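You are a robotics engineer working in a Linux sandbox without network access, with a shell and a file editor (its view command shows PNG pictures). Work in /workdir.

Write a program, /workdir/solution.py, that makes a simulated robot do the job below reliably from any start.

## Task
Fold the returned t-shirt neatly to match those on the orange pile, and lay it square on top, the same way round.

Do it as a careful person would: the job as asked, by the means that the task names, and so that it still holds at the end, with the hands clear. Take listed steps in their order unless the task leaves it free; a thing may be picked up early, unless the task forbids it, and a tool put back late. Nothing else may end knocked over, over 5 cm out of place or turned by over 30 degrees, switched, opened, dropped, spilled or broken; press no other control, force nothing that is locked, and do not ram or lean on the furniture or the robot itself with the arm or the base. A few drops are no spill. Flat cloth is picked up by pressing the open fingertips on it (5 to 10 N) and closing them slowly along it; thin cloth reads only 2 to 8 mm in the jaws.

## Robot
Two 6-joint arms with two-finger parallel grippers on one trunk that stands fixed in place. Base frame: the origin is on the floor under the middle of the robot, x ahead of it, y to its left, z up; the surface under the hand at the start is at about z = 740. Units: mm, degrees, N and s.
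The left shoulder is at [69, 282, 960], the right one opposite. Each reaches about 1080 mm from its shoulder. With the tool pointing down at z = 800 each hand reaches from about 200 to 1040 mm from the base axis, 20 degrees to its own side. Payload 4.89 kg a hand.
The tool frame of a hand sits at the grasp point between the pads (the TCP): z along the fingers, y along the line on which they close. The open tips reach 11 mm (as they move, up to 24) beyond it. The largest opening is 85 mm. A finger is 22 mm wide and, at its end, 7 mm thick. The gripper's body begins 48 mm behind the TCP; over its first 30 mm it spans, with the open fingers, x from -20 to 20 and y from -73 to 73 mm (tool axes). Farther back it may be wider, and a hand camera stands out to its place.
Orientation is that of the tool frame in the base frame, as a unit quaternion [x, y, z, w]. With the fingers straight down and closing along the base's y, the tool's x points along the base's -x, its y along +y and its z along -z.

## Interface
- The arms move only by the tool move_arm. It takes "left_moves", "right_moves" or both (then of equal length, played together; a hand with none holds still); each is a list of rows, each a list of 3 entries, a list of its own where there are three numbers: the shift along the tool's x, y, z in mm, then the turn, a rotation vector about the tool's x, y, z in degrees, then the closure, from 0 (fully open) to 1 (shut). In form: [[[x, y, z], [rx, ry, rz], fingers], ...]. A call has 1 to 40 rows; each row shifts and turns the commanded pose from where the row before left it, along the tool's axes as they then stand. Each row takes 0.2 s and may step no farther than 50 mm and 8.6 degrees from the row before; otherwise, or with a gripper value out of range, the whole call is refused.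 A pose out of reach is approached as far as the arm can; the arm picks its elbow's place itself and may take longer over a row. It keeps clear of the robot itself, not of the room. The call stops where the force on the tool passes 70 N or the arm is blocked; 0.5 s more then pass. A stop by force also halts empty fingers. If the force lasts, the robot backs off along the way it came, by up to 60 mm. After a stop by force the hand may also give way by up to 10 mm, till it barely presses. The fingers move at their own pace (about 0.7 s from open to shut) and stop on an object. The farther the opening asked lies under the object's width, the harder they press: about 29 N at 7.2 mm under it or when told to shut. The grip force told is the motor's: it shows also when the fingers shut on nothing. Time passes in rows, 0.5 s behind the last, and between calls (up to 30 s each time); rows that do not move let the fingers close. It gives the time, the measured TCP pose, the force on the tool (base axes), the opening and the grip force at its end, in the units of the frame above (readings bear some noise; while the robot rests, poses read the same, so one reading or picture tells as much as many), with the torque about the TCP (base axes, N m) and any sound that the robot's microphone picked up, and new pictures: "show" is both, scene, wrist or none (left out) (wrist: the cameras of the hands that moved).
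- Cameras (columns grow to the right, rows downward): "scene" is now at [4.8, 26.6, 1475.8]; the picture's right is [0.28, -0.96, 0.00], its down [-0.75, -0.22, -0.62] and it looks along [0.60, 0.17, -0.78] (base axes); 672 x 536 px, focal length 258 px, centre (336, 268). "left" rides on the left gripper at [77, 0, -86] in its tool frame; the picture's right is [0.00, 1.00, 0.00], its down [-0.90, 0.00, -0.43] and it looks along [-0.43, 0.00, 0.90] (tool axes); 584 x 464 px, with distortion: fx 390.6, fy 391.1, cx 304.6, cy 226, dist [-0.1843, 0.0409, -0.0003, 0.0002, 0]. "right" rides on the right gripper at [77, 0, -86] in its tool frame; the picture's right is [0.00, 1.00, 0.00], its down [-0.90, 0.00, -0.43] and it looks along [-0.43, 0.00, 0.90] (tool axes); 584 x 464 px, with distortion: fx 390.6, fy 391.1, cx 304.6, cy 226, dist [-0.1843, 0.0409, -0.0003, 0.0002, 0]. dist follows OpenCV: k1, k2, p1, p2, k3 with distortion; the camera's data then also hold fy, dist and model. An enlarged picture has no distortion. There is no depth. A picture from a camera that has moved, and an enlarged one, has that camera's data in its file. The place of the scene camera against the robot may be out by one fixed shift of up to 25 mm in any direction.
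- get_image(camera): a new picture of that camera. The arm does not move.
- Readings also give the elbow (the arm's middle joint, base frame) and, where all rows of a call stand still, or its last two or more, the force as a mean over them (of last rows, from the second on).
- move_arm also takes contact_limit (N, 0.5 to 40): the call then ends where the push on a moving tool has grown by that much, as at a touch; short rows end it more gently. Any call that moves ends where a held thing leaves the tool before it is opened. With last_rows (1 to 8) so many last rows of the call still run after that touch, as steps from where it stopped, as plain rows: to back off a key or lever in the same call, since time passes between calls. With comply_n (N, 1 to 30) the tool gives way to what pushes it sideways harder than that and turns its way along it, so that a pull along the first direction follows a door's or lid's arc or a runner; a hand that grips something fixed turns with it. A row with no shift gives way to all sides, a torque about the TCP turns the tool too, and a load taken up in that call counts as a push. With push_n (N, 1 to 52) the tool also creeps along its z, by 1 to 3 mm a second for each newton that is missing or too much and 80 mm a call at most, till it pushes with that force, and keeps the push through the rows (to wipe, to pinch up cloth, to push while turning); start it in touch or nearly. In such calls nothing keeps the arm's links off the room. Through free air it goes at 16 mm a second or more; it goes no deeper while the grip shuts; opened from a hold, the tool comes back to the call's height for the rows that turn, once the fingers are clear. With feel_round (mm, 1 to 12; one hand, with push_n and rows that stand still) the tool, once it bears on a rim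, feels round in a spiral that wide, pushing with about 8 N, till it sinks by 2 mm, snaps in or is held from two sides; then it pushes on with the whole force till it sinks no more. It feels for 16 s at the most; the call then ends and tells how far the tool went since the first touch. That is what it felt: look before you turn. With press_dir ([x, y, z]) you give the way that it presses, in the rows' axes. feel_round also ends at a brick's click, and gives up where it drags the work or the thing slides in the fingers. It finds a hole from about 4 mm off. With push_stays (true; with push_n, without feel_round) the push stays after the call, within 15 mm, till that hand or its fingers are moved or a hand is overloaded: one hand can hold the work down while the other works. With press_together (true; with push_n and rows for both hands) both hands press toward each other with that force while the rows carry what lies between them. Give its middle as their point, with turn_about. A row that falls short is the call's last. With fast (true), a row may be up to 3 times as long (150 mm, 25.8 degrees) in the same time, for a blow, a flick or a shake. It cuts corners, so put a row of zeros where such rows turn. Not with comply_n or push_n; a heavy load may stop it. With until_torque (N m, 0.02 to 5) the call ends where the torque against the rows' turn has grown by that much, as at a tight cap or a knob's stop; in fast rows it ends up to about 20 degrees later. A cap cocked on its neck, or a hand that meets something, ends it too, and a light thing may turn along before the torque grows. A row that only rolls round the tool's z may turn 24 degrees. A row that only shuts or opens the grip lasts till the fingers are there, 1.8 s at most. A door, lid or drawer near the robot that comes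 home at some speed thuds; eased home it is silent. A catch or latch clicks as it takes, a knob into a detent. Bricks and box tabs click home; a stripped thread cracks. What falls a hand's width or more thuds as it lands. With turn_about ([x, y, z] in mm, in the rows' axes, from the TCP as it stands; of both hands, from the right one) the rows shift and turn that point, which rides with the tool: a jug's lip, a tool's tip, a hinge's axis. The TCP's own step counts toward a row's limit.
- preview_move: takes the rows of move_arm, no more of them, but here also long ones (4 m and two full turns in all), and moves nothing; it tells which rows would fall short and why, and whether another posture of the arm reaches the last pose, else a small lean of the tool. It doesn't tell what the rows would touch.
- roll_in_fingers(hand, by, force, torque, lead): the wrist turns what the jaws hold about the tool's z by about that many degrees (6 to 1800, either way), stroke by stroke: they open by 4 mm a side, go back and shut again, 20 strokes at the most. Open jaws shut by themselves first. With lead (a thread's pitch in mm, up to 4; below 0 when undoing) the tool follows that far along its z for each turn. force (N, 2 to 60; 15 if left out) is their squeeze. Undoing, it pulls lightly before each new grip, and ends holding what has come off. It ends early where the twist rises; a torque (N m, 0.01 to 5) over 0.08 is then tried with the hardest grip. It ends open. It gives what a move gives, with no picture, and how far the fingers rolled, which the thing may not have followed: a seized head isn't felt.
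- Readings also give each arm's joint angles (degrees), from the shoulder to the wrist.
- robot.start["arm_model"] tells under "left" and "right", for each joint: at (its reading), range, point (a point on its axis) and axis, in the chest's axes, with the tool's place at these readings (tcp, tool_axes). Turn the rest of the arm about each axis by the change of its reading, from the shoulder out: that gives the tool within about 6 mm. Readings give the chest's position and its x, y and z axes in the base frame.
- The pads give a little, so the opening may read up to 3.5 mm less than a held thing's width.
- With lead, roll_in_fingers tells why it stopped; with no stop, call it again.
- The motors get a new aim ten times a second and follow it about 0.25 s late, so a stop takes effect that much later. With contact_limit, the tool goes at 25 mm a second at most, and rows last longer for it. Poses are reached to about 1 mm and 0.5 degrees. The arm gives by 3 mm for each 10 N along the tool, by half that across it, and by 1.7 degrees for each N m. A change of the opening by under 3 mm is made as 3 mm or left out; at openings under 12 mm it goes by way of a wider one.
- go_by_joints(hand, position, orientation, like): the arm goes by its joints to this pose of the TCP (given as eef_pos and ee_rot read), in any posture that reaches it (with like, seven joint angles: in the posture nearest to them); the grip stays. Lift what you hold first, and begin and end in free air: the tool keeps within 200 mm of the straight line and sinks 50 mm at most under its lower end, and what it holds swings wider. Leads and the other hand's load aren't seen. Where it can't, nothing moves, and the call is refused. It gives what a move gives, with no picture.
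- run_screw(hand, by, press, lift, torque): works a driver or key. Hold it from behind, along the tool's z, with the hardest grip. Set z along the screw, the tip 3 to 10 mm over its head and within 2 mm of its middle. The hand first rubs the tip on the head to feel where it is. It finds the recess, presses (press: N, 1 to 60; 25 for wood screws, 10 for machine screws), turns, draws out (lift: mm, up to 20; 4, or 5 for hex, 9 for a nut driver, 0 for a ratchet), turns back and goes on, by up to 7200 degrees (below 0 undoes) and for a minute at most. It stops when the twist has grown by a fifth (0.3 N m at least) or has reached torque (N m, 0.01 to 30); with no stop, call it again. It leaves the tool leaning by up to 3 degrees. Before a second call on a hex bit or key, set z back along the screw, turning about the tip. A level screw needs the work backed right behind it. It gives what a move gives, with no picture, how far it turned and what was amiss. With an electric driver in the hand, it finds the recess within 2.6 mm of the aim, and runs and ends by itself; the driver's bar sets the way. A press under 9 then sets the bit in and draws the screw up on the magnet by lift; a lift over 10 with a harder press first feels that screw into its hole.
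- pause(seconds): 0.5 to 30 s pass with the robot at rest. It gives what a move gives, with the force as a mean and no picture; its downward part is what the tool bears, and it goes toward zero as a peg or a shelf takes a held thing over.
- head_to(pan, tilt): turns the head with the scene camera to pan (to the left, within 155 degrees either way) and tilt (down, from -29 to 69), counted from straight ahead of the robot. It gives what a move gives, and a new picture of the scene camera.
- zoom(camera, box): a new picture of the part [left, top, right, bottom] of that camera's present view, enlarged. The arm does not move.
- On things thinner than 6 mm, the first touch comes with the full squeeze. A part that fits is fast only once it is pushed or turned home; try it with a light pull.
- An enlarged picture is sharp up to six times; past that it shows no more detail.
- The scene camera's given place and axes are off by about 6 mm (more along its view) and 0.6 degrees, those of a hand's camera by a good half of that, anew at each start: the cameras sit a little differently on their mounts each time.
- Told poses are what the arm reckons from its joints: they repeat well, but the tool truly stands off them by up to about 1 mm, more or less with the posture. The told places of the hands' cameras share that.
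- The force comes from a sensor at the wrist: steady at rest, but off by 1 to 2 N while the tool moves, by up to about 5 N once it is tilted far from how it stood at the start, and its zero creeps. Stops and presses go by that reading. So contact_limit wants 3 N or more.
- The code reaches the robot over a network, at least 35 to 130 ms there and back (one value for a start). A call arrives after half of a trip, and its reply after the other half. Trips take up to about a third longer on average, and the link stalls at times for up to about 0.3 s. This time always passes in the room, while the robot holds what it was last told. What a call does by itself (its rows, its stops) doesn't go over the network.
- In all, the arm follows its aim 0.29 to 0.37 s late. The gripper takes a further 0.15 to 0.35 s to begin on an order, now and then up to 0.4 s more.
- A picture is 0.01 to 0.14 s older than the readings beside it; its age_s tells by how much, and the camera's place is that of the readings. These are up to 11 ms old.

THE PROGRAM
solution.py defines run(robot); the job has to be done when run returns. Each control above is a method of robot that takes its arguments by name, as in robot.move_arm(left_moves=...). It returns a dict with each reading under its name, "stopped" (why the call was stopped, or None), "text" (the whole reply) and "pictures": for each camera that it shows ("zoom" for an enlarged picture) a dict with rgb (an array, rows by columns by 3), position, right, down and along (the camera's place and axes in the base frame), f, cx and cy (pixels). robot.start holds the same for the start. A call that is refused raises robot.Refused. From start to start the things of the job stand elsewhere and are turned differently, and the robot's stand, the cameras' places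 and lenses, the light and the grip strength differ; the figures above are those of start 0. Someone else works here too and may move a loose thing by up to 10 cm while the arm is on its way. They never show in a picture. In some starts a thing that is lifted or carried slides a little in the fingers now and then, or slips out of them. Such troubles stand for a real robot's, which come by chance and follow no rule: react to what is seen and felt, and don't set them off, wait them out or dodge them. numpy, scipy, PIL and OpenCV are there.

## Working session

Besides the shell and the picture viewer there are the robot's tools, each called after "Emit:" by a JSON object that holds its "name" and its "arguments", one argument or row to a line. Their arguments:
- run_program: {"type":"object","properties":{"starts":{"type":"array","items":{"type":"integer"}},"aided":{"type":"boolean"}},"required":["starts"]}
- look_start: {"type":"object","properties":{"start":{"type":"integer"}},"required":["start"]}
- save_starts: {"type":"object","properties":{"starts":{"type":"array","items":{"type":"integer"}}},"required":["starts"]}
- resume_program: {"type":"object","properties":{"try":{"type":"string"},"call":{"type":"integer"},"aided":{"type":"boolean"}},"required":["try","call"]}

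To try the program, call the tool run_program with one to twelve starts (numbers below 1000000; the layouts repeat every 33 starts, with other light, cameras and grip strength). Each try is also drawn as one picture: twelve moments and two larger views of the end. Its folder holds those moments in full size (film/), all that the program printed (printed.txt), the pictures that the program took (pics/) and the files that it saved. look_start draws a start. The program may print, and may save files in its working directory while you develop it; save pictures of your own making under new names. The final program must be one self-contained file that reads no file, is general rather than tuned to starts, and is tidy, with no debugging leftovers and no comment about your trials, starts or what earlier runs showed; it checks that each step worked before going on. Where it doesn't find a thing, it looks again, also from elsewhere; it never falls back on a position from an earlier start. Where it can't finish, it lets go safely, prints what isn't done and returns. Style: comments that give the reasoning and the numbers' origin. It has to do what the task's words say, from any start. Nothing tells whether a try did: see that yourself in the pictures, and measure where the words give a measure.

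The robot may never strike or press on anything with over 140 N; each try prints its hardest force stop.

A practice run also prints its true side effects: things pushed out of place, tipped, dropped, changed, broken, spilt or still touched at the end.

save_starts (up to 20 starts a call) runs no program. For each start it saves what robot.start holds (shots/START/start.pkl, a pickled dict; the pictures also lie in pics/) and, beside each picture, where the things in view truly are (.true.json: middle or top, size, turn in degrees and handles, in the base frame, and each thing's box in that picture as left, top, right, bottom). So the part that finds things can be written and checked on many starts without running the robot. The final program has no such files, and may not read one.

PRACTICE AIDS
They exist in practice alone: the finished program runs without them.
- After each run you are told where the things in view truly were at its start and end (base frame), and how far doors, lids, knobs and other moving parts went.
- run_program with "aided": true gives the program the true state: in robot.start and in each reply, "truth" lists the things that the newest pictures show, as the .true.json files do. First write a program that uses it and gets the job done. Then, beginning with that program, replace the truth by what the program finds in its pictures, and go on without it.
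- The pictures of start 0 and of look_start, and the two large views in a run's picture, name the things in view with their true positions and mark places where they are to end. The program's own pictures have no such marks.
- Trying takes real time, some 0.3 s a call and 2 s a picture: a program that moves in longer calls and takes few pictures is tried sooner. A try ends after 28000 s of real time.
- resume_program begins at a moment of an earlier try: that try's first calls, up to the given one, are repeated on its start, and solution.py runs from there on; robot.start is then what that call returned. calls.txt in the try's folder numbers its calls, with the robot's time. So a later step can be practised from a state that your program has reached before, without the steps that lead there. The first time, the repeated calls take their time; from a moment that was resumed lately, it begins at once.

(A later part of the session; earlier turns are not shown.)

View /workdir/out/m0.png

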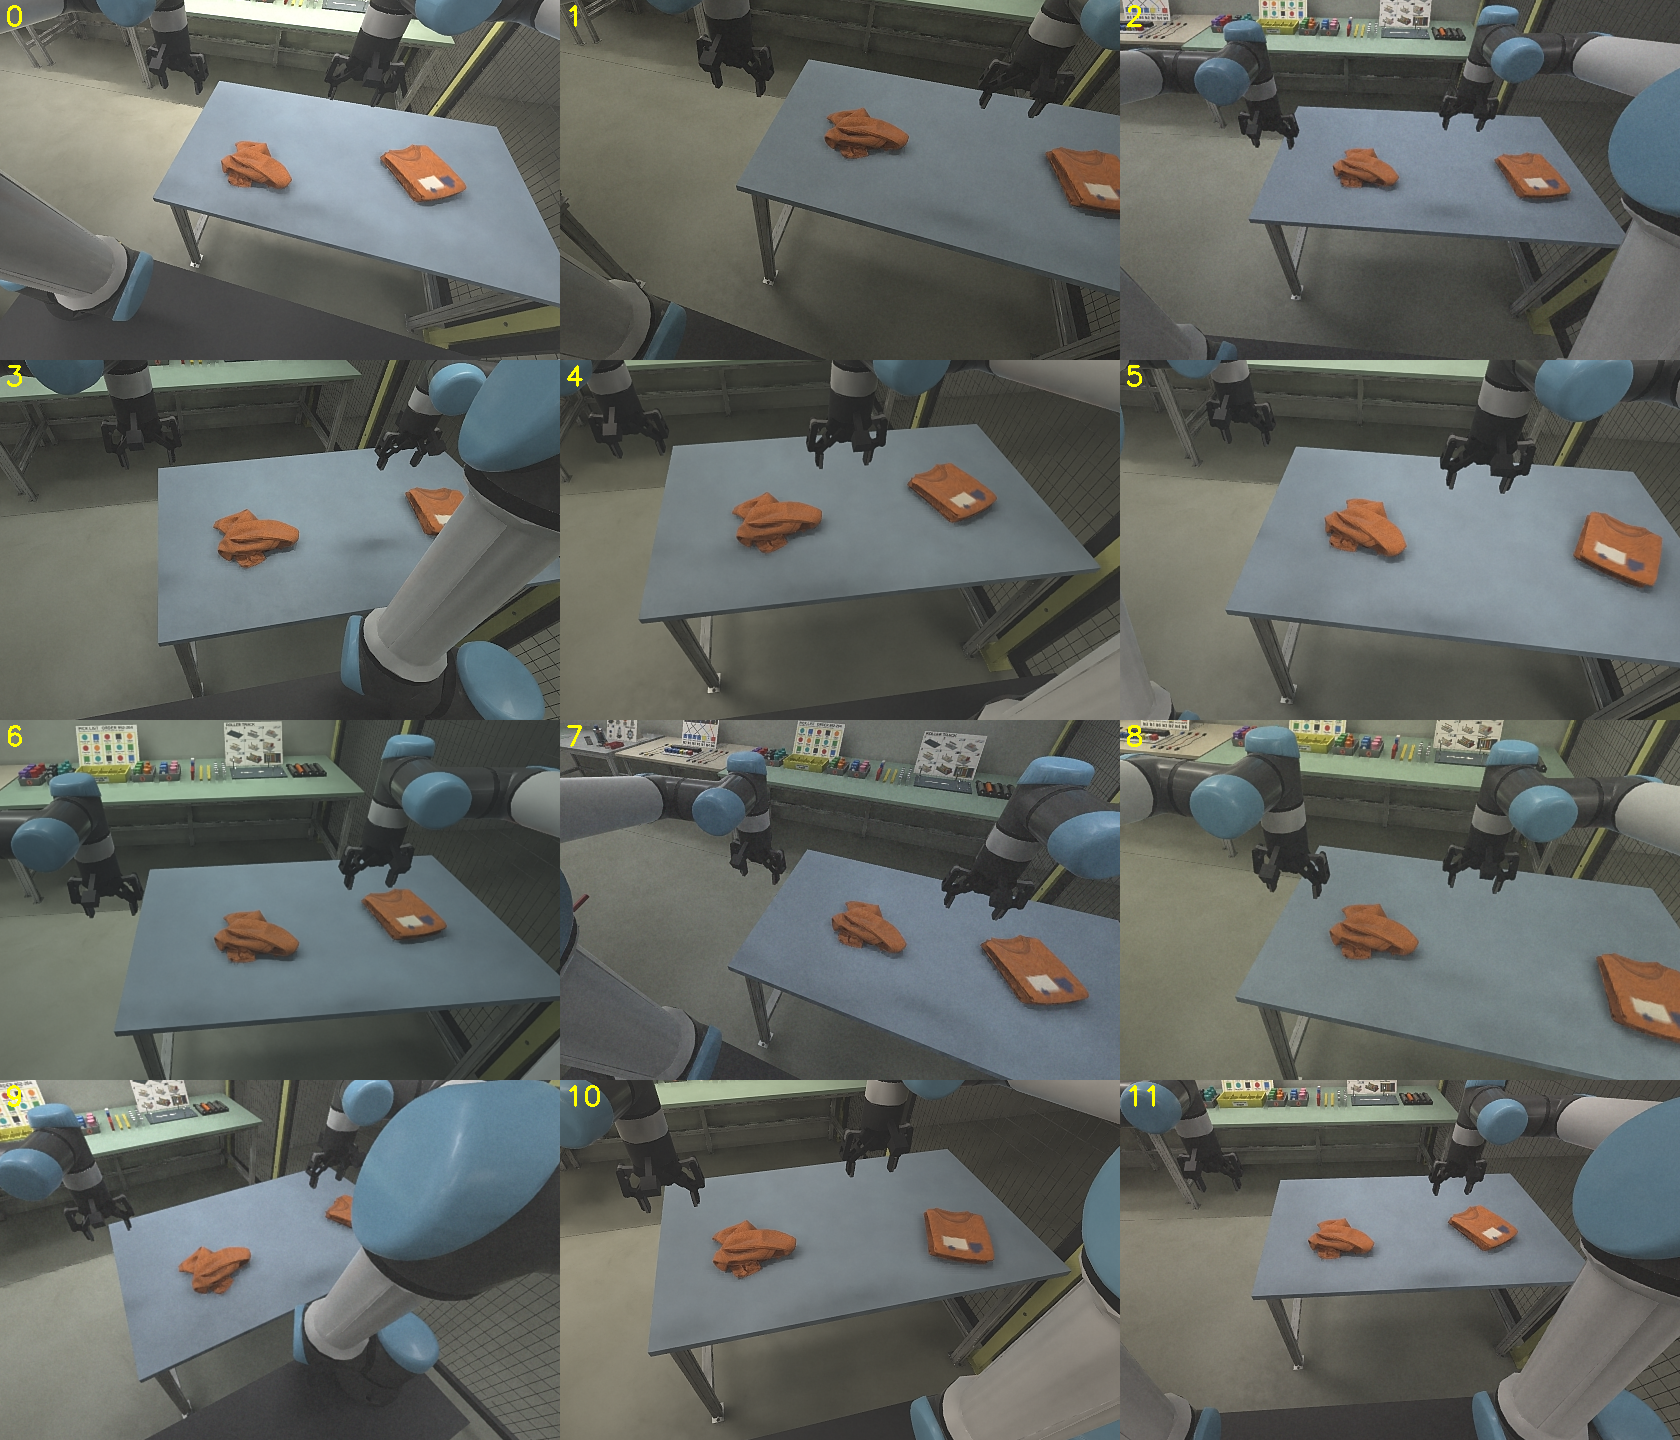

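View /workdir/out/m1.png

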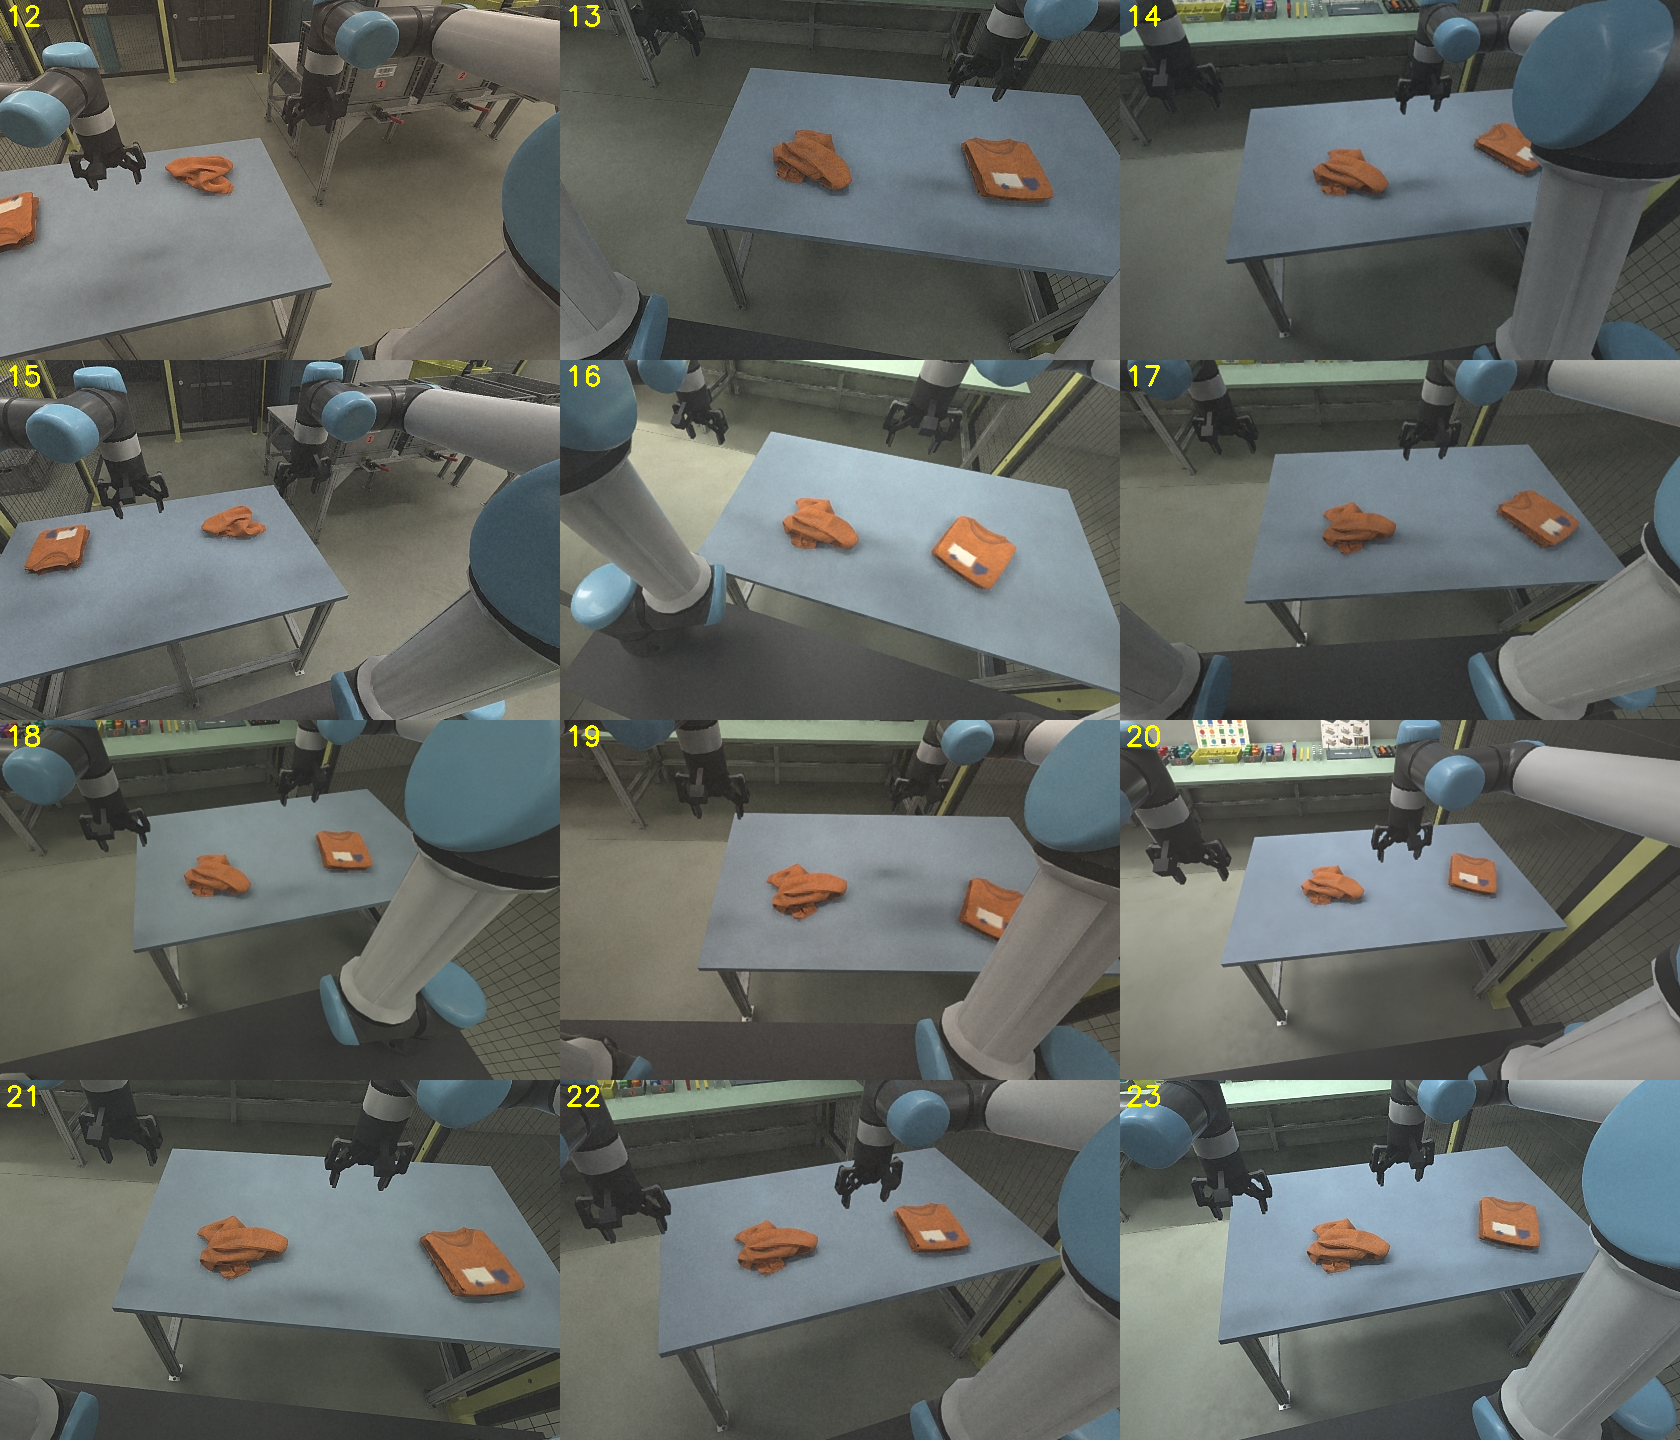

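View /workdir/out/m2.png

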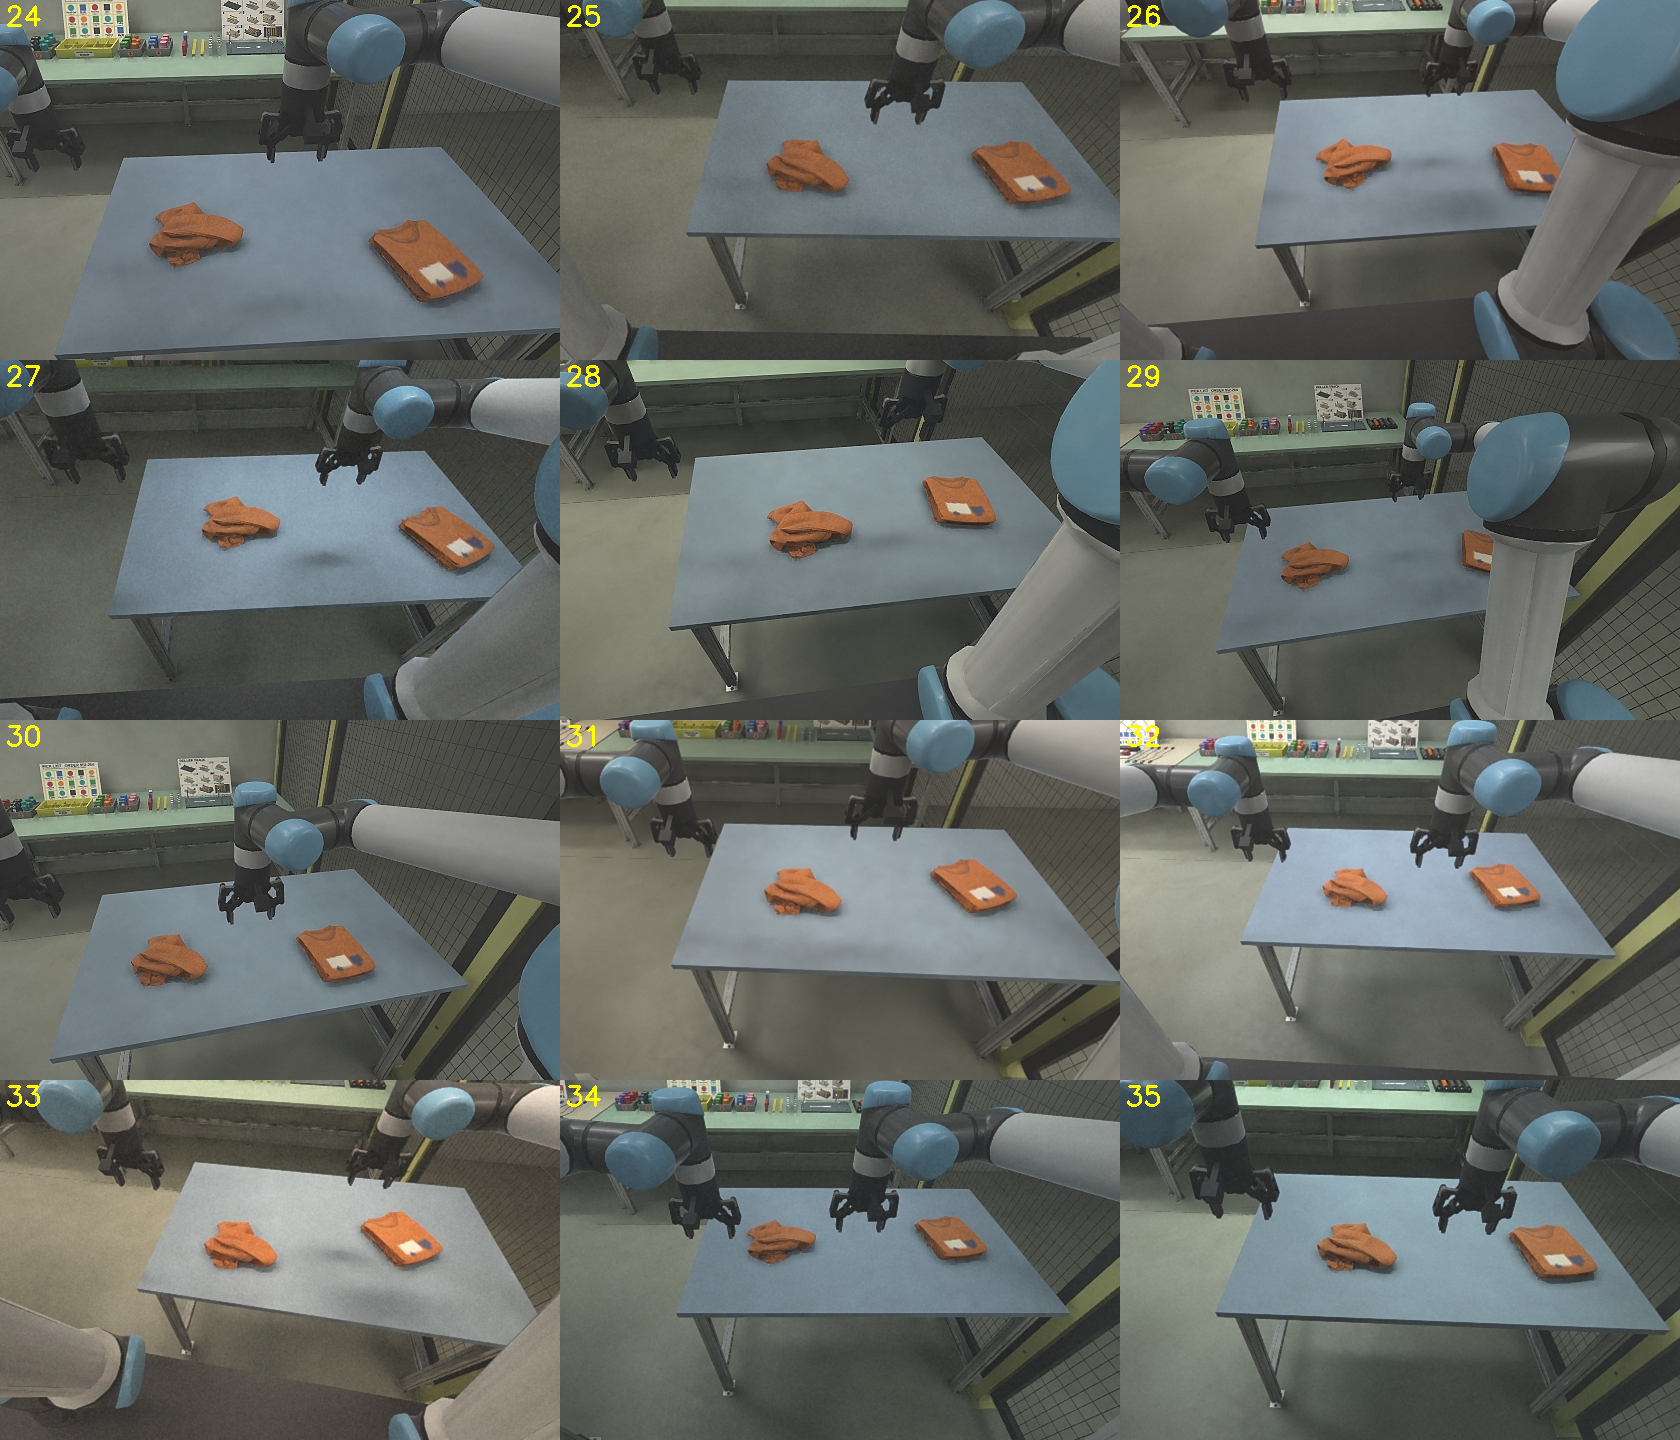

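```bash
cd /workdir && for s in 1 2 3 7 12 15; do echo $s; cat shots/$s/pics/000_scene.true.json; echo; done; ls runs runs/*; python3 -c "
import pickle
for s in range(36):
    d=pickle.load(open(f'shots/{s}/start.pkl','rb'))
    print(s,d['left_eef_pos'],d['right_eef_pos'],d['head pan, tilt'],d['pictures']['scene']['position'],d['pictures']['scene']['f'],d['pictures']['left']['f'],d['pictures']['left']['rgb'].shape,d['chest position'])
"
```

```text
1
{"time_s": 0.0, "things": [{"name": "returned t-shirt", "centre": [812.0, 62.0, 762.0], "corners": [[709.0, 83.0, 746.0], [831.0, -74.0, 773.0], [904.0, 157.0, 747.0], [756.0, 170.0, 764.0]], "top_z": 803.0, "own_corners": [[766.0, 68.0, 741.0], [810.0, 46.0, 762.0], [712.0, 100.0, 743.0], [804.0, -18.0, 741.0]], "lies_open": 0.24, "neck": [883.0, 167.0, 744.0], "box": [364, 208, 449, 258]}]}
2
{"time_s": 0.0, "things": [{"name": "returned t-shirt", "centre": [757.0, 44.0, 762.0], "corners": [[676.0, 113.0, 746.0], [708.0, -84.0, 773.0], [883.0, 83.0, 747.0], [760.0, 165.0, 764.0]], "top_z": 803.0, "own_corners": [[719.0, 72.0, 741.0], [747.0, 31.0, 762.0], [687.0, 125.0, 743.0], [711.0, -23.0, 741.0]], "lies_open": 0.24, "neck": [870.0, 102.0, 744.0], "box": [313, 248, 379, 288]}, {"name": "folded orange t-shirt", "centre": [779.0, -575.0, 771.0], "size": [189.0, 229.0, 21.0], "yaw": -80.0, "tilt": 0, "foot_top_z": [761.0, 782.0], "box": [478, 252, 551, 296]}, {"name": "folded orange t-shirt", "centre": [790.0, -563.0, 750.0], "size": [189.0, 229.0, 21.0], "yaw": -83.0, "tilt": 0, "foot_top_z": [738.0, 762.0], "box": [474, 258, 545, 299]}]}
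3
{"time_s": 0.0, "things": [{"name": "returned t-shirt", "centre": [587.0, -184.0, 762.0], "corners": [[489.0, -146.0, 746.0], [583.0, -322.0, 773.0], [694.0, -106.0, 747.0], [550.0, -69.0, 764.0]], "top_z": 803.0, "own_corners": [[543.0, -171.0, 741.0], [582.0, -199.0, 762.0], [495.0, -130.0, 743.0], [566.0, -262.0, 741.0]], "lies_open": 0.24, "neck": [675.0, -93.0, 744.0], "box": [313, 249, 399, 308]}, {"name": "folded orange t-shirt", "centre": [598.0, -839.0, 771.0], "size": [189.0, 229.0, 21.0], "yaw": -100.0, "tilt": 0, "foot_top_z": [761.0, 782.0], "box": [509, 227, 564, 273]}, {"name": "folded orange t-shirt", "centre": [608.0, -842.0, 750.0], "size": [189.0, 229.0, 21.0], "yaw": -103.0, "tilt": 0, "foot_top_z": [738.0, 762.0], "box": [505, 232, 539, 276]}]}
7
{"time_s": 0.0, "things": [{"name": "returned t-shirt", "centre": [663.0, 44.0, 762.0], "corners": [[576.0, 105.0, 746.0], [627.0, -88.0, 773.0], [785.0, 95.0, 747.0], [654.0, 165.0, 764.0]], "top_z": 803.0, "own_corners": [[623.0, 68.0, 741.0], [655.0, 31.0, 762.0], [586.0, 118.0, 743.0], [624.0, -27.0, 741.0]], "lies_open": 0.24, "neck": [770.0, 112.0, 744.0], "box": [372, 281, 447, 333]}, {"name": "folded orange t-shirt", "centre": [695.0, -441.0, 771.0], "size": [189.0, 229.0, 21.0], "yaw": -62.0, "tilt": 0, "foot_top_z": [761.0, 782.0], "box": [526, 315, 629, 384]}, {"name": "folded orange t-shirt", "centre": [701.0, -436.0, 750.0], "size": [189.0, 229.0, 21.0], "yaw": -64.0, "tilt": 0, "foot_top_z": [738.0, 762.0], "box": [520, 319, 616, 385]}]}
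12
{"time_s": 0.0, "things": [{"name": "returned t-shirt", "centre": [844.0, -78.0, 762.0], "corners": [[934.0, -133.0, 746.0], [871.0, 57.0, 773.0], [725.0, -136.0, 747.0], [860.0, -198.0, 764.0]], "top_z": 803.0, "own_corners": [[885.0, -99.0, 741.0], [851.0, -64.0, 762.0], [925.0, -147.0, 743.0], [878.0, -4.0, 741.0]], "lies_open": 0.24, "neck": [741.0, -152.0, 744.0], "box": [265, 256, 335, 294]}]}
15
{"time_s": 0.0, "things": [{"name": "returned t-shirt", "centre": [828.0, -218.0, 762.0], "corners": [[933.0, -228.0, 746.0], [794.0, -85.0, 773.0], [747.0, -322.0, 747.0], [895.0, -319.0, 764.0]], "top_z": 803.0, "own_corners": [[875.0, -219.0, 741.0], [828.0, -202.0, 762.0], [932.0, -244.0, 743.0], [827.0, -137.0, 741.0]], "lies_open": 0.24, "neck": [769.0, -330.0, 744.0], "box": [301, 246, 366, 277]}]}
runs:
002_start1

runs/002_start1:
pics
0 [516.1, 314.1, 1075.4] [551.3, -101.0, 1100.8] [16.3, 51.6] [   4.8   26.6 1475.8] 258.5 390.6 (464, 584, 3) [-0.0, -0.1, 959.9]
1 [519.9, 307.8, 1073.7] [672.7, -223.0, 1041.5] [17.8, 48.7] [   7.8   30.2 1480.7] 326.6 390.6 (464, 584, 3) [0.1, 0.0, 960.3]
2 [569.4, 284.4, 1013.7] [675.9, -234.1, 1026.7] [4.9, 44.1] [  17.8    9.  1488.8] 272.4 390.6 (464, 584, 3) [0.1, -0.0, 960.1]
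3 [556.6, 65.4, 1093.1] [566.8, -545.9, 1010.2] [-9.1, 48.4] [  11.6  -15.7 1481.2] 303.6 390.6 (464, 584, 3) [-0.0, -0.2, 960.1]
4 [670.8, 251.0, 1029.2] [531.2, -178.2, 1068.5] [-7.1, 48.6] [  12.   -12.2 1480.9] 330.4 390.6 (464, 584, 3) [0.2, 0.1, 960.0]
5 [704.6, 344.3, 1020.4] [537.6, -158.9, 1072.1] [6.5, 46.2] [  15.1   11.5 1485.2] 347.4 390.6 (464, 584, 3) [0.0, 0.0, 960.1]
6 [590.4, 229.4, 1007.0] [575.6, -341.5, 1058.7] [-4.8, 37.7] [  24.6   -9.2 1501. ] 330.6 390.6 (464, 584, 3) [0.1, -0.1, 959.9]
7 [493.5, 339.0, 1021.8] [537.0, -159.1, 1054.0] [22.4, 41.5] [  13.    40.7 1493.6] 267.3 390.6 (464, 584, 3) [0.1, -0.0, 960.1]
8 [502.0, 249.6, 1045.3] [639.5, -112.7, 1012.0] [13.1, 40.2] [  19.6   24.5 1496. ] 333.5 390.6 (464, 584, 3) [-0.0, -0.2, 959.9]
9 [598.5, 52.4, 1021.8] [475.0, -545.0, 1082.4] [-25.6, 46.3] [   5.6  -43.8 1484.8] 252.2 390.6 (464, 584, 3) [0.1, -0.0, 960.0]
10 [547.9, 120.0, 1066.2] [556.8, -304.7, 1083.0] [-11.5, 47.4] [  12.2  -19.9 1482.9] 317.5 390.6 (464, 584, 3) [-0.0, -0.1, 960.0]
11 [642.2, 327.9, 1073.2] [640.1, -320.1, 1038.6] [-3.5, 45.8] [  15.9   -6.1 1485.7] 266.8 390.6 (464, 584, 3) [0.1, -0.0, 960.1]
12 [543.1, 138.4, 1027.5] [542.1, -323.4, 1099.9] [-11.5, 40.6] [  19.8  -21.5 1495.2] 291.4 390.6 (464, 584, 3) [0.1, 0.0, 959.9]
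13 [641.1, 382.5, 1072.1] [670.9, -292.7, 1007.2] [8.5, 48.8] [  11.3   14.6 1480.6] 333.1 390.6 (464, 584, 3) [0.0, -0.0, 960.0]
14 [638.8, 248.7, 1098.2] [701.9, -301.2, 997.3] [-8.5, 45.3] [  15.7  -15.2 1486.7] 307.3 390.6 (464, 584, 3) [0.2, -0.0, 959.9]
15 [553.7, 84.7, 1097.2] [540.7, -331.4, 1090.3] [-15.5, 42.6] [  16.   -28.2 1491.6] 257.1 390.6 (464, 584, 3) [-0.0, 0.1, 959.9]
16 [539.0, 480.4, 993.4] [557.1, -64.4, 1079.6] [17.2, 55.5] [-9.0000e-01  2.6300e+01  1.4695e+03] 260.2 390.6 (464, 584, 3) [-0.0, -0.0, 959.9]
17 [621.1, 288.4, 1042.9] [561.9, -220.0, 1045.4] [-3.3, 52.9] [   6.7   -5.3 1473.7] 252.0 390.6 (464, 584, 3) [-0.1, 0.0, 959.9]
18 [541.7, 143.2, 1039.0] [606.9, -346.2, 1058.8] [-12.6, 50.1] [   8.3  -21.2 1478.3] 258.7 390.6 (464, 584, 3) [0.1, -0.1, 960.0]
19 [535.1, 167.3, 1086.2] [689.7, -339.8, 996.3] [0.4, 52.0] [8.1000e+00 7.0000e-01 1.4751e+03] 270.7 390.6 (464, 584, 3) [-0.0, -0.0, 960.0]
20 [487.4, 276.7, 1084.1] [526.8, -191.6, 1069.6] [-7.0, 45.6] [  15.7  -12.4 1486.1] 251.0 390.6 (464, 584, 3) [0.1, 0.0, 960.0]
21 [532.8, 270.8, 1077.6] [526.8, -192.4, 1055.4] [5.8, 51.5] [   8.3    9.6 1476. ] 312.2 390.6 (464, 584, 3) [0.2, 0.1, 959.9]
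22 [538.6, 154.8, 1056.7] [548.9, -329.0, 1024.7] [-15.4, 45.6] [  12.7  -27.2 1486.2] 324.5 390.6 (464, 584, 3) [0.0, 0.0, 959.9]
23 [545.8, 126.3, 1032.1] [586.7, -242.4, 1033.4] [-11.5, 48.3] [  11.1  -19.8 1481.5] 308.5 390.6 (464, 584, 3) [0.1, 0.0, 960.0]
24 [650.2, 369.5, 1018.4] [540.6, -147.3, 1101.8] [-2.8, 37.7] [  24.7   -5.4 1500.8] 343.4 390.6 (464, 584, 3) [0.0, 0.2, 960.2]
25 [661.0, 324.2, 1009.6] [525.3, -194.9, 1035.3] [0.4, 48.8] [1.2400e+01 7.0000e-01 1.4805e+03] 307.9 390.6 (464, 584, 3) [-0.1, 0.1, 960.0]
26 [594.5, 180.9, 1073.3] [674.2, -316.0, 1008.6] [-4.5, 48.6] [  12.4   -7.7 1480.9] 270.7 390.6 (464, 584, 3) [0.1, -0.0, 960.0]
27 [500.8, 251.9, 1085.1] [569.8, -306.2, 997.6] [-3.0, 48.2] [  13.    -5.1 1481.5] 292.5 390.6 (464, 584, 3) [0.3, -0.0, 960.0]
28 [622.8, 251.1, 1007.1] [623.0, -349.4, 1065.2] [-6.9, 49.0] [  11.4  -11.7 1480.2] 305.5 390.6 (464, 584, 3) [0.1, 0.1, 960.1]
29 [567.4, 176.9, 1023.5] [724.2, -333.5, 995.0] [-9.6, 40.0] [  21.1  -18.  1496.3] 255.3 390.6 (464, 584, 3) [-0.1, 0.1, 959.9]
30 [590.9, 313.9, 1089.2] [537.4, -159.1, 1053.6] [-10.5, 35.0] [  25.5  -20.7 1506.2] 291.3 390.6 (464, 584, 3) [-0.1, -0.1, 960.1]
31 [623.1, 287.2, 1000.2] [617.3, -155.5, 1068.0] [2.1, 44.2] [  18.     3.8 1488.6] 302.5 390.6 (464, 584, 3) [0.0, 0.1, 959.9]
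32 [595.8, 280.6, 1021.6] [533.1, -173.2, 1067.0] [2.7, 43.8] [  18.5    4.8 1489.4] 272.5 390.6 (464, 584, 3) [0.2, -0.1, 960.0]
33 [493.1, 361.0, 1051.8] [645.3, -231.1, 1012.3] [10.1, 51.2] [   7.7   16.7 1476.5] 261.8 390.6 (464, 584, 3) [-0.0, 0.1, 960.0]
34 [524.2, 198.7, 1043.4] [540.6, -148.2, 1050.7] [-0.5, 43.3] [ 1.9100e+01 -9.0000e-01  1.4903e+03] 286.6 390.6 (464, 584, 3) [0.1, 0.2, 959.9]
35 [501.5, 250.9, 1090.0] [527.9, -187.0, 1048.7] [2.7, 44.2] [  18.     4.9 1488.7] 326.5 390.6 (464, 584, 3) [-0.1, -0.0, 959.9]
```

```bash
cd /workdir && cat > dev/base.py <<'E'
import time
import cv2
import numpy as np
from scipy.spatial.transform import Rotation as Rot, Slerp

HANDS = ("left", "right")
DOWN = Rot.from_quat([0, 1, 0, 0])

def down(yaw=0.0, lean=0.0, roll=0.0):
    """fingers down, turned by yaw about z; lean about tool y, roll about tool x"""
    return Rot.from_euler("z", yaw, degrees=True) * DOWN * Rot.from_euler("y", lean, degrees=True) * Rot.from_euler("x", roll, degrees=True)

class Arms:
    def __init__(self, robot):
        self.robot = robot
        self.last = robot.start
        self.grip = {h: (0.0 if robot.start[h + "_opening"] > 20 else 1.0) for h in HANDS}
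        self.truth = robot.start.get("truth")
        self.sync()
    def sync(self):
        self.pos = {h: np.array(self.last[h + "_eef_pos"], float) for h in HANDS}
        self.rot = {h: Rot.from_quat(self.last[h + "_ee_rot"]) for h in HANDS}
    def take(self, r):
        self.last = r
        if r.get("truth"): self.truth = r["truth"]
        return r
    def play(self, paths, **kw):
        n = max(len(p) for p in paths.values())
        for i in range(0, n, 40):
            args = {}
            for h, path in paths.items():
                path = list(path) + [path[-1]] * (n - len(path))
                p, R = self.pos[h], self.rot[h]
                rows = []
                for q, S, g in path[i:i + 40]:
                    rows.append([R.inv().apply(q - p).tolist(), (R.inv() * S).as_rotvec(degrees=True).tolist(), float(g)])
                    p, R = np.array(q, float), S
                    self.grip[h] = g
                args[h + "_moves"] = rows
                self.pos[h], self.rot[h] = p, R
            k = dict(kw)
            if i + 40 < n: k.pop("show", None)
            r = self.take(self.robot.move_arm(**args, **k))
            if r["stopped"]:
                print("stopped:", r["stopped"])
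                self.sync()
                break
        return r
    def go(self, step=45, turn=8, wait=0, n=1, **kw):
        goals = {h: kw.pop(h) for h in HANDS if h in kw}
        full = {}
        for h, g in goals.items():
            p = self.pos[h] if g[0] is None else np.array(g[0], float)
            R = self.rot[h] if len(g) < 2 or g[1] is None else g[1]
            c = self.grip[h] if len(g) < 3 or g[2] is None else g[2]
            full[h] = p, R, c
            n = max(n, int(np.ceil(np.linalg.norm(p - self.pos[h]) / step)), int(np.ceil(np.degrees((self.rot[h].inv() * R).magnitude()) / turn)))
        paths = {}
        for h, (p, R, c) in full.items():
            v = (self.rot[h].inv() * R).as_rotvec()
            paths[h] = [(self.pos[h] + (p - self.pos[h]) * t, self.rot[h] * Rot.from_rotvec(v * t), self.grip[h] + (c - self.grip[h]) * t) for t in np.arange(1, n + 1) / n]
            paths[h] += [paths[h][-1]] * wait
        return self.play(paths, **kw)
    def say(self, tag=""):
        r = self.last
        print(tag, "t=%.1f" % r["time"], *["%s %s cmd %s F%s open %.1f gf %.1f |" % (h[0], r[h + "_eef_pos"], np.round(self.pos[h], 1), r[h + "_wrist_force"], r[h + "_opening"], r[h + "_grasp_force"]) for h in HANDS])
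E
cat > dev/e1.py <<'E'
def run(robot):
    a = Arms(robot)
    print(robot.start["truth"])
    T = robot.start["truth"]
    T = T["things"] if isinstance(T, dict) else T
    sh = np.array([t for t in T if t["name"].startswith("returned")][0]["centre"])
    pl = np.array([t for t in T if t["name"].startswith("folded")][0]["centre"])
    t0=time.time()
    # camera straight down: lean by 25.5
    def cam_pose(c, yaw=0, extra=0):
        R = down(yaw, 25.5+extra)
        return (np.array(c) - R.apply([77,0,-86]), R)
    r = a.go(left=cam_pose(sh+[0,0,300]), right=cam_pose(pl+[0,0,300]), show="both", wait=2)
    print(r["text"]); print({k:p["along"] for k,p in r["pictures"].items()})
    r = a.go(left=(sh+[0,200,300], down()), right=cam_pose(pl+[-230,0,160],0,-55), show="both", wait=2)
    print(r["text"]); print({k:p["along"] for k,p in r["pictures"].items()})
    r = a.go(right=cam_pose(pl+[0,230,160],-90,-55), show="both", wait=2)
    print(r["text"]); print({k:p["along"] for k,p in r["pictures"].items()})
    z = robot.zoom(camera="scene", box=[280,200,580,350])
    print(z["text"], z.keys(), z["pictures"]["zoom"]["rgb"].shape)
    print(time.time()-t0)
E
cat dev/base.py dev/e1.py > solution.py
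```

```text
(no output)
```

Emit:
{"name": "run_program", "arguments": {
  "starts": [2],
  "aided": true
}}

```text
start 2: the program ran to its end; ended at 10 s after 4 calls; force stops 0; side effects: none; picture: runs/004_start2/film.png
truly, at the start (base frame, mm): returned t-shirt middle [757.0, 44.0, 762.0], its own corners (two of the hem, then the upper outer ends) [[719.0, 72.0, 741.0], [747.0, 31.0, 762.0], [687.0, 125.0, 743.0], [711.0, -23.0, 741.0]], the middle of its top edge [870.0, 102.0, 744.0], 24% lying open; folded orange t-shirt middle [779.0, -575.0, 771.0], turned -80.0 degrees; folded orange t-shirt middle [790.0, -563.0, 750.0], turned -83.0 degrees
truly, at the end (base frame, mm): returned t-shirt middle [757.0, 44.0, 762.0], its own corners (two of the hem, then the upper outer ends) [[719.0, 72.0, 741.0], [747.0, 31.0, 762.0], [687.0, 125.0, 743.0], [711.0, -23.0, 741.0]], the middle of its top edge [870.0, 102.0, 744.0], 24% lying open; folded orange t-shirt middle [779.0, -575.0, 771.0], turned -80.0 degrees; folded orange t-shirt middle [790.0, -563.0, 750.0], turned -83.0 degrees
s allow a turn about the tool's z of: [190.0, -150.0]
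chest position: [0.2, -0.1, 960.1]
chest axes: [[1.0, 0.0, -0.0001], [0.0, 1.0, 0.0], [0.0001, 0.0, 1.0]]
head pan, tilt: [4.9, 44.1]
{'scene': array([ 0.7155,  0.0619, -0.6958]), 'right': array([ 0.0014, -0.0018, -1.    ]), 'left': array([ 0.0454, -0.0029, -0.999 ])}
time: 5.8
left_eef_pos: [731.5, 266.3, 1065.1]
left_ee_rot: [0.0, 1.0, -0.003, 0.022]
left_wrist_force: [-0.2, 0.0, 0.0]
left_mean force: [-0.17, 0.65, 0.0]
left_torque: [-0.01, -0.03, 0.01]
left_opening: 85.1
left_grasp_force: 0.0
left_joint angles: [1.6, 24.4, 0.0, 72.1, 99.1, 89.8, 1.6]
left_elbow: [234.9, 408.1, 1347.2]
right_eef_pos: [658.3, -575.5, 893.7]
right_ee_rot: [0.0, 0.967, 0.0, 0.255]
right_wrist_force: [0.1, -1.3, 2.2]
right_mean force: [-0.3, -1.08, 2.27]
right_torque: [0.19, 0.2, 0.1]
right_opening: 85.1
right_grasp_force: 0.1
right_joint angles: [-33.4, 19.5, 0.0, 120.3, 165.1, 74.2, -29.9]
right_elbow: [181.9, -492.1, 1361.3]
left joints allow a turn about the tool's z of: [170.0, -170.0]
right joints allow a turn about the tool's z of: [200.0, -140.0]
chest position: [0.0, -0.0, 960.1]
chest axes: [[1.0, 0.0, 0.0], [0.0, 1.0, 0.0], [0.0, 0.0, 1.0]]
head pan, tilt: [4.9, 44.1]
{'scene': array([ 0.7156,  0.0619, -0.6957]), 'right': array([ 8.196e-01, -5.000e-04, -5.729e-01]), 'left': array([ 0.4698, -0.0055, -0.8828])}
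time: 9.4
left_eef_pos: [731.6, 266.1, 1065.1]
left_ee_rot: [0.0, 1.0, -0.002, 0.022]
left_wrist_force: [0.0, 0.4, -0.6]
left_mean force: [-0.26, 0.19, -0.11]
left_torque: [-0.06, -0.01, 0.0]
left_opening: 85.1
left_grasp_force: 0.0
left_joint angles: [1.6, 24.4, 0.0, 72.1, 99.0, 89.8, 1.6]
left_elbow: [234.9, 408.1, 1347.2]
right_eef_pos: [778.6, -454.7, 894.7]
right_ee_rot: [0.684, 0.684, -0.179, 0.18]
right_wrist_force: [-1.0, -0.8, 1.1]
right_mean force: [-0.81, -0.63, 0.88]
right_torque: [0.15, -0.17, 0.08]
right_opening: 85.1
right_grasp_force: 0.1
right_joint angles: [-4.0, 39.0, 0.0, 79.8, 121.1, 119.3, 85.4]
right_elbow: [326.9, -432.0, 1290.1]
right joints allow a turn about the tool's z of: [90.0, -260.0]
chest position: [0.1, -0.0, 960.1]
chest axes: [[1.0, 0.0, 0.0], [0.0, 1.0, 0.0], [0.0, 0.0, 1.0]]
head pan, tilt: [4.9, 44.1]
{'scene': array([ 0.7156,  0.0619, -0.6958]), 'right': array([ 0.0012, -0.8185, -0.5745])}
2.24 times; it has an f, cx and cy of its own dict_keys(['stopped', 'text', '2.24 times; it has an f, cx and cy of its own', 'truth', 'pictures']) (536, 672, 3)
9.825172901153564
```

```bash
cd /workdir && ls -R runs/004_start2; cat runs/004_start2/calls.txt; head -c 2500 runs/004_start2/printed.txt
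cat > dev/mont.py <<'E'
import sys,cv2,numpy as np,os
# usage: mont.py out cols scale files...
out,cols,sc=sys.argv[1],int(sys.argv[2]),float(sys.argv[3])
ims=[]
for f in sys.argv[4:]:
    im=cv2.imread(f)
    if im is None: continue
    im=cv2.resize(im,None,fx=sc,fy=sc,interpolation=cv2.INTER_AREA if sc<1 else cv2.INTER_CUBIC)
    cv2.putText(im,os.path.basename(f)[:-4],(4,16),0,0.55,(0,255,255),1)
    ims.append(im)
H=max(i.shape[0] for i in ims);W=max(i.shape[1] for i in ims)
rows=(len(ims)+cols-1)//cols
M=np.zeros((H*rows,W*cols,3),np.uint8)
for k,i in enumerate(ims): M[k//cols*H:k//cols*H+i.shape[0],k%cols*W:k%cols*W+i.shape[1]]=i
cv2.imwrite(out,M)
E
python3 dev/mont.py out/a.png 3 1 $(ls runs/004_start2/pics/*.png | grep -v 000_ | grep -v scene)
```

```text
runs/004_start2:
calls.txt
film
film.png
pics
printed.txt
solution.py

runs/004_start2/film:
00_0s.png
01_0s.png
02_3s.png
03_3s.png
04_3s.png
05_6s.png
06_6s.png
07_9s.png
08_9s.png
09_9s.png
10_10s.png
11_10s.png

runs/004_start2/pics:
000_left.json
000_left.png
000_right.json
000_right.png
000_scene.json
000_scene.png
001_left.json
001_left.png
001_right.json
001_right.png
001_scene.json
001_scene.png
002_left.json
002_left.png
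002_right.json
002_right.png
002_scene.json
002_scene.png
003_right.json
003_right.png
003_scene.json
003_scene.png
004_zoom.json
004_zoom.png
1 3.1 s move_arm
2 5.8 s move_arm
3 9.4 s move_arm
4 9.5 s zoom
[{'name': 'returned t-shirt', 'centre': [757.0, 44.0, 762.0], 'corners': [[676.0, 113.0, 746.0], [708.0, -84.0, 773.0], [883.0, 83.0, 747.0], [760.0, 165.0, 764.0]], 'top_z': 803.0, 'own_corners': [[719.0, 72.0, 741.0], [747.0, 31.0, 762.0], [687.0, 125.0, 743.0], [711.0, -23.0, 741.0]], 'lies_open': 0.24, 'neck': [870.0, 102.0, 744.0]}, {'name': 'folded orange t-shirt', 'centre': [779.0, -575.0, 771.0], 'size': [189.0, 229.0, 21.0], 'yaw': -80.0, 'tilt': 0, 'foot_top_z': [761.0, 782.0]}, {'name': 'folded orange t-shirt', 'centre': [790.0, -563.0, 750.0], 'size': [189.0, 229.0, 21.0], 'yaw': -83.0, 'tilt': 0, 'foot_top_z': [738.0, 762.0]}]
time: 3.1
left_eef_pos: [768.6, 65.9, 955.8]
left_ee_rot: [0.0, 0.98, -0.001, -0.198]
left_wrist_force: [0.1, 0.5, 0.8]
left_torque: [-0.03, -0.03, 0.0]
left_opening: 85.1
left_grasp_force: 0.0
left_joint angles: [15.0, 68.6, 0.0, 6.5, 52.9, 84.2, 13.8]
left_elbow: [440.1, 310.9, 1115.0]
left hand out of reach, approached as far as the arm can: row 9 (row 9: joint 3 at its end (1 is at the shoulder); short by 30.0 mm and 2.0 degrees)
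right_eef_pos: [811.3, -575.6, 960.3]
right_ee_rot: [0.0, 0.976, 0.0, -0.22]
right_wrist_force: [-0.6, 0.7, -0.9]
right_torque: [-0.13, -0.05, 0.11]
right_opening: 85.1
right_grasp_force: 0.2
right_joint angles: [-19.2, 64.2, 0.0, 14.8, 54.8, 98.1, -17.5]
right_elbow: [423.9, -539.0, 1145.1]
left joints allow a turn about the tool's z of: [180.0, -160.0]
right joints allow a turn about the tool's z of: [190.0, -150.0]
chest position: [0.2, -0.1, 960.1]
chest axes: [[1.0, 0.0, -0.0001], [0.0, 1.0, 0.0], [0.0001, 0.0, 1.0]]
head pan, tilt: [4.9, 44.1]
{'scene': array([ 0.7155,  0.0619, -0.6958]), 'right': array([ 0.0014, -0.0018, -1.    ]), 'left': array([ 0.0454, -0.0029, -0.999 ])}
time: 5.8
left_eef_pos: [731.5, 266.3, 1065.1]
left_ee_rot: [0.0, 1.0, -0.003, 0.022]
left_wrist_force: [-0.2, 0.0, 0.0]
left_mean force: [-0.17, 0.65, 0.0]
left_torque: [-0.01, -0.03, 0.01]
left_opening: 85.1
left_grasp_force: 0.0
left_joint angles: [1.6, 24.4, 0.0, 72.1, 99.1, 89.8, 1.6]
left_elbow: [234.9, 408.1, 1347.2]
right_eef_pos: [658.3, -575.5, 893.7]
right_ee_rot: [0.0, 0.967, 0.0, 0.255]
right_wrist_force: [0.1, -1.3, 2.2]
right_mean force: [-0.3, -1.08, 2.27]
right_torque: [0.19, 0.2, 0.1]
right_opening: 85.1
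right_grasp_force: 0.1
right_joint angles: [-33.4, 19.5, 0.0, 120.3, 165.1, 74.2, -29.9]
right_elbow: [181.9, -492.1, 1361.3]
left joints allow a turn about the tool's z of: [170.0, -170.0]
right
```

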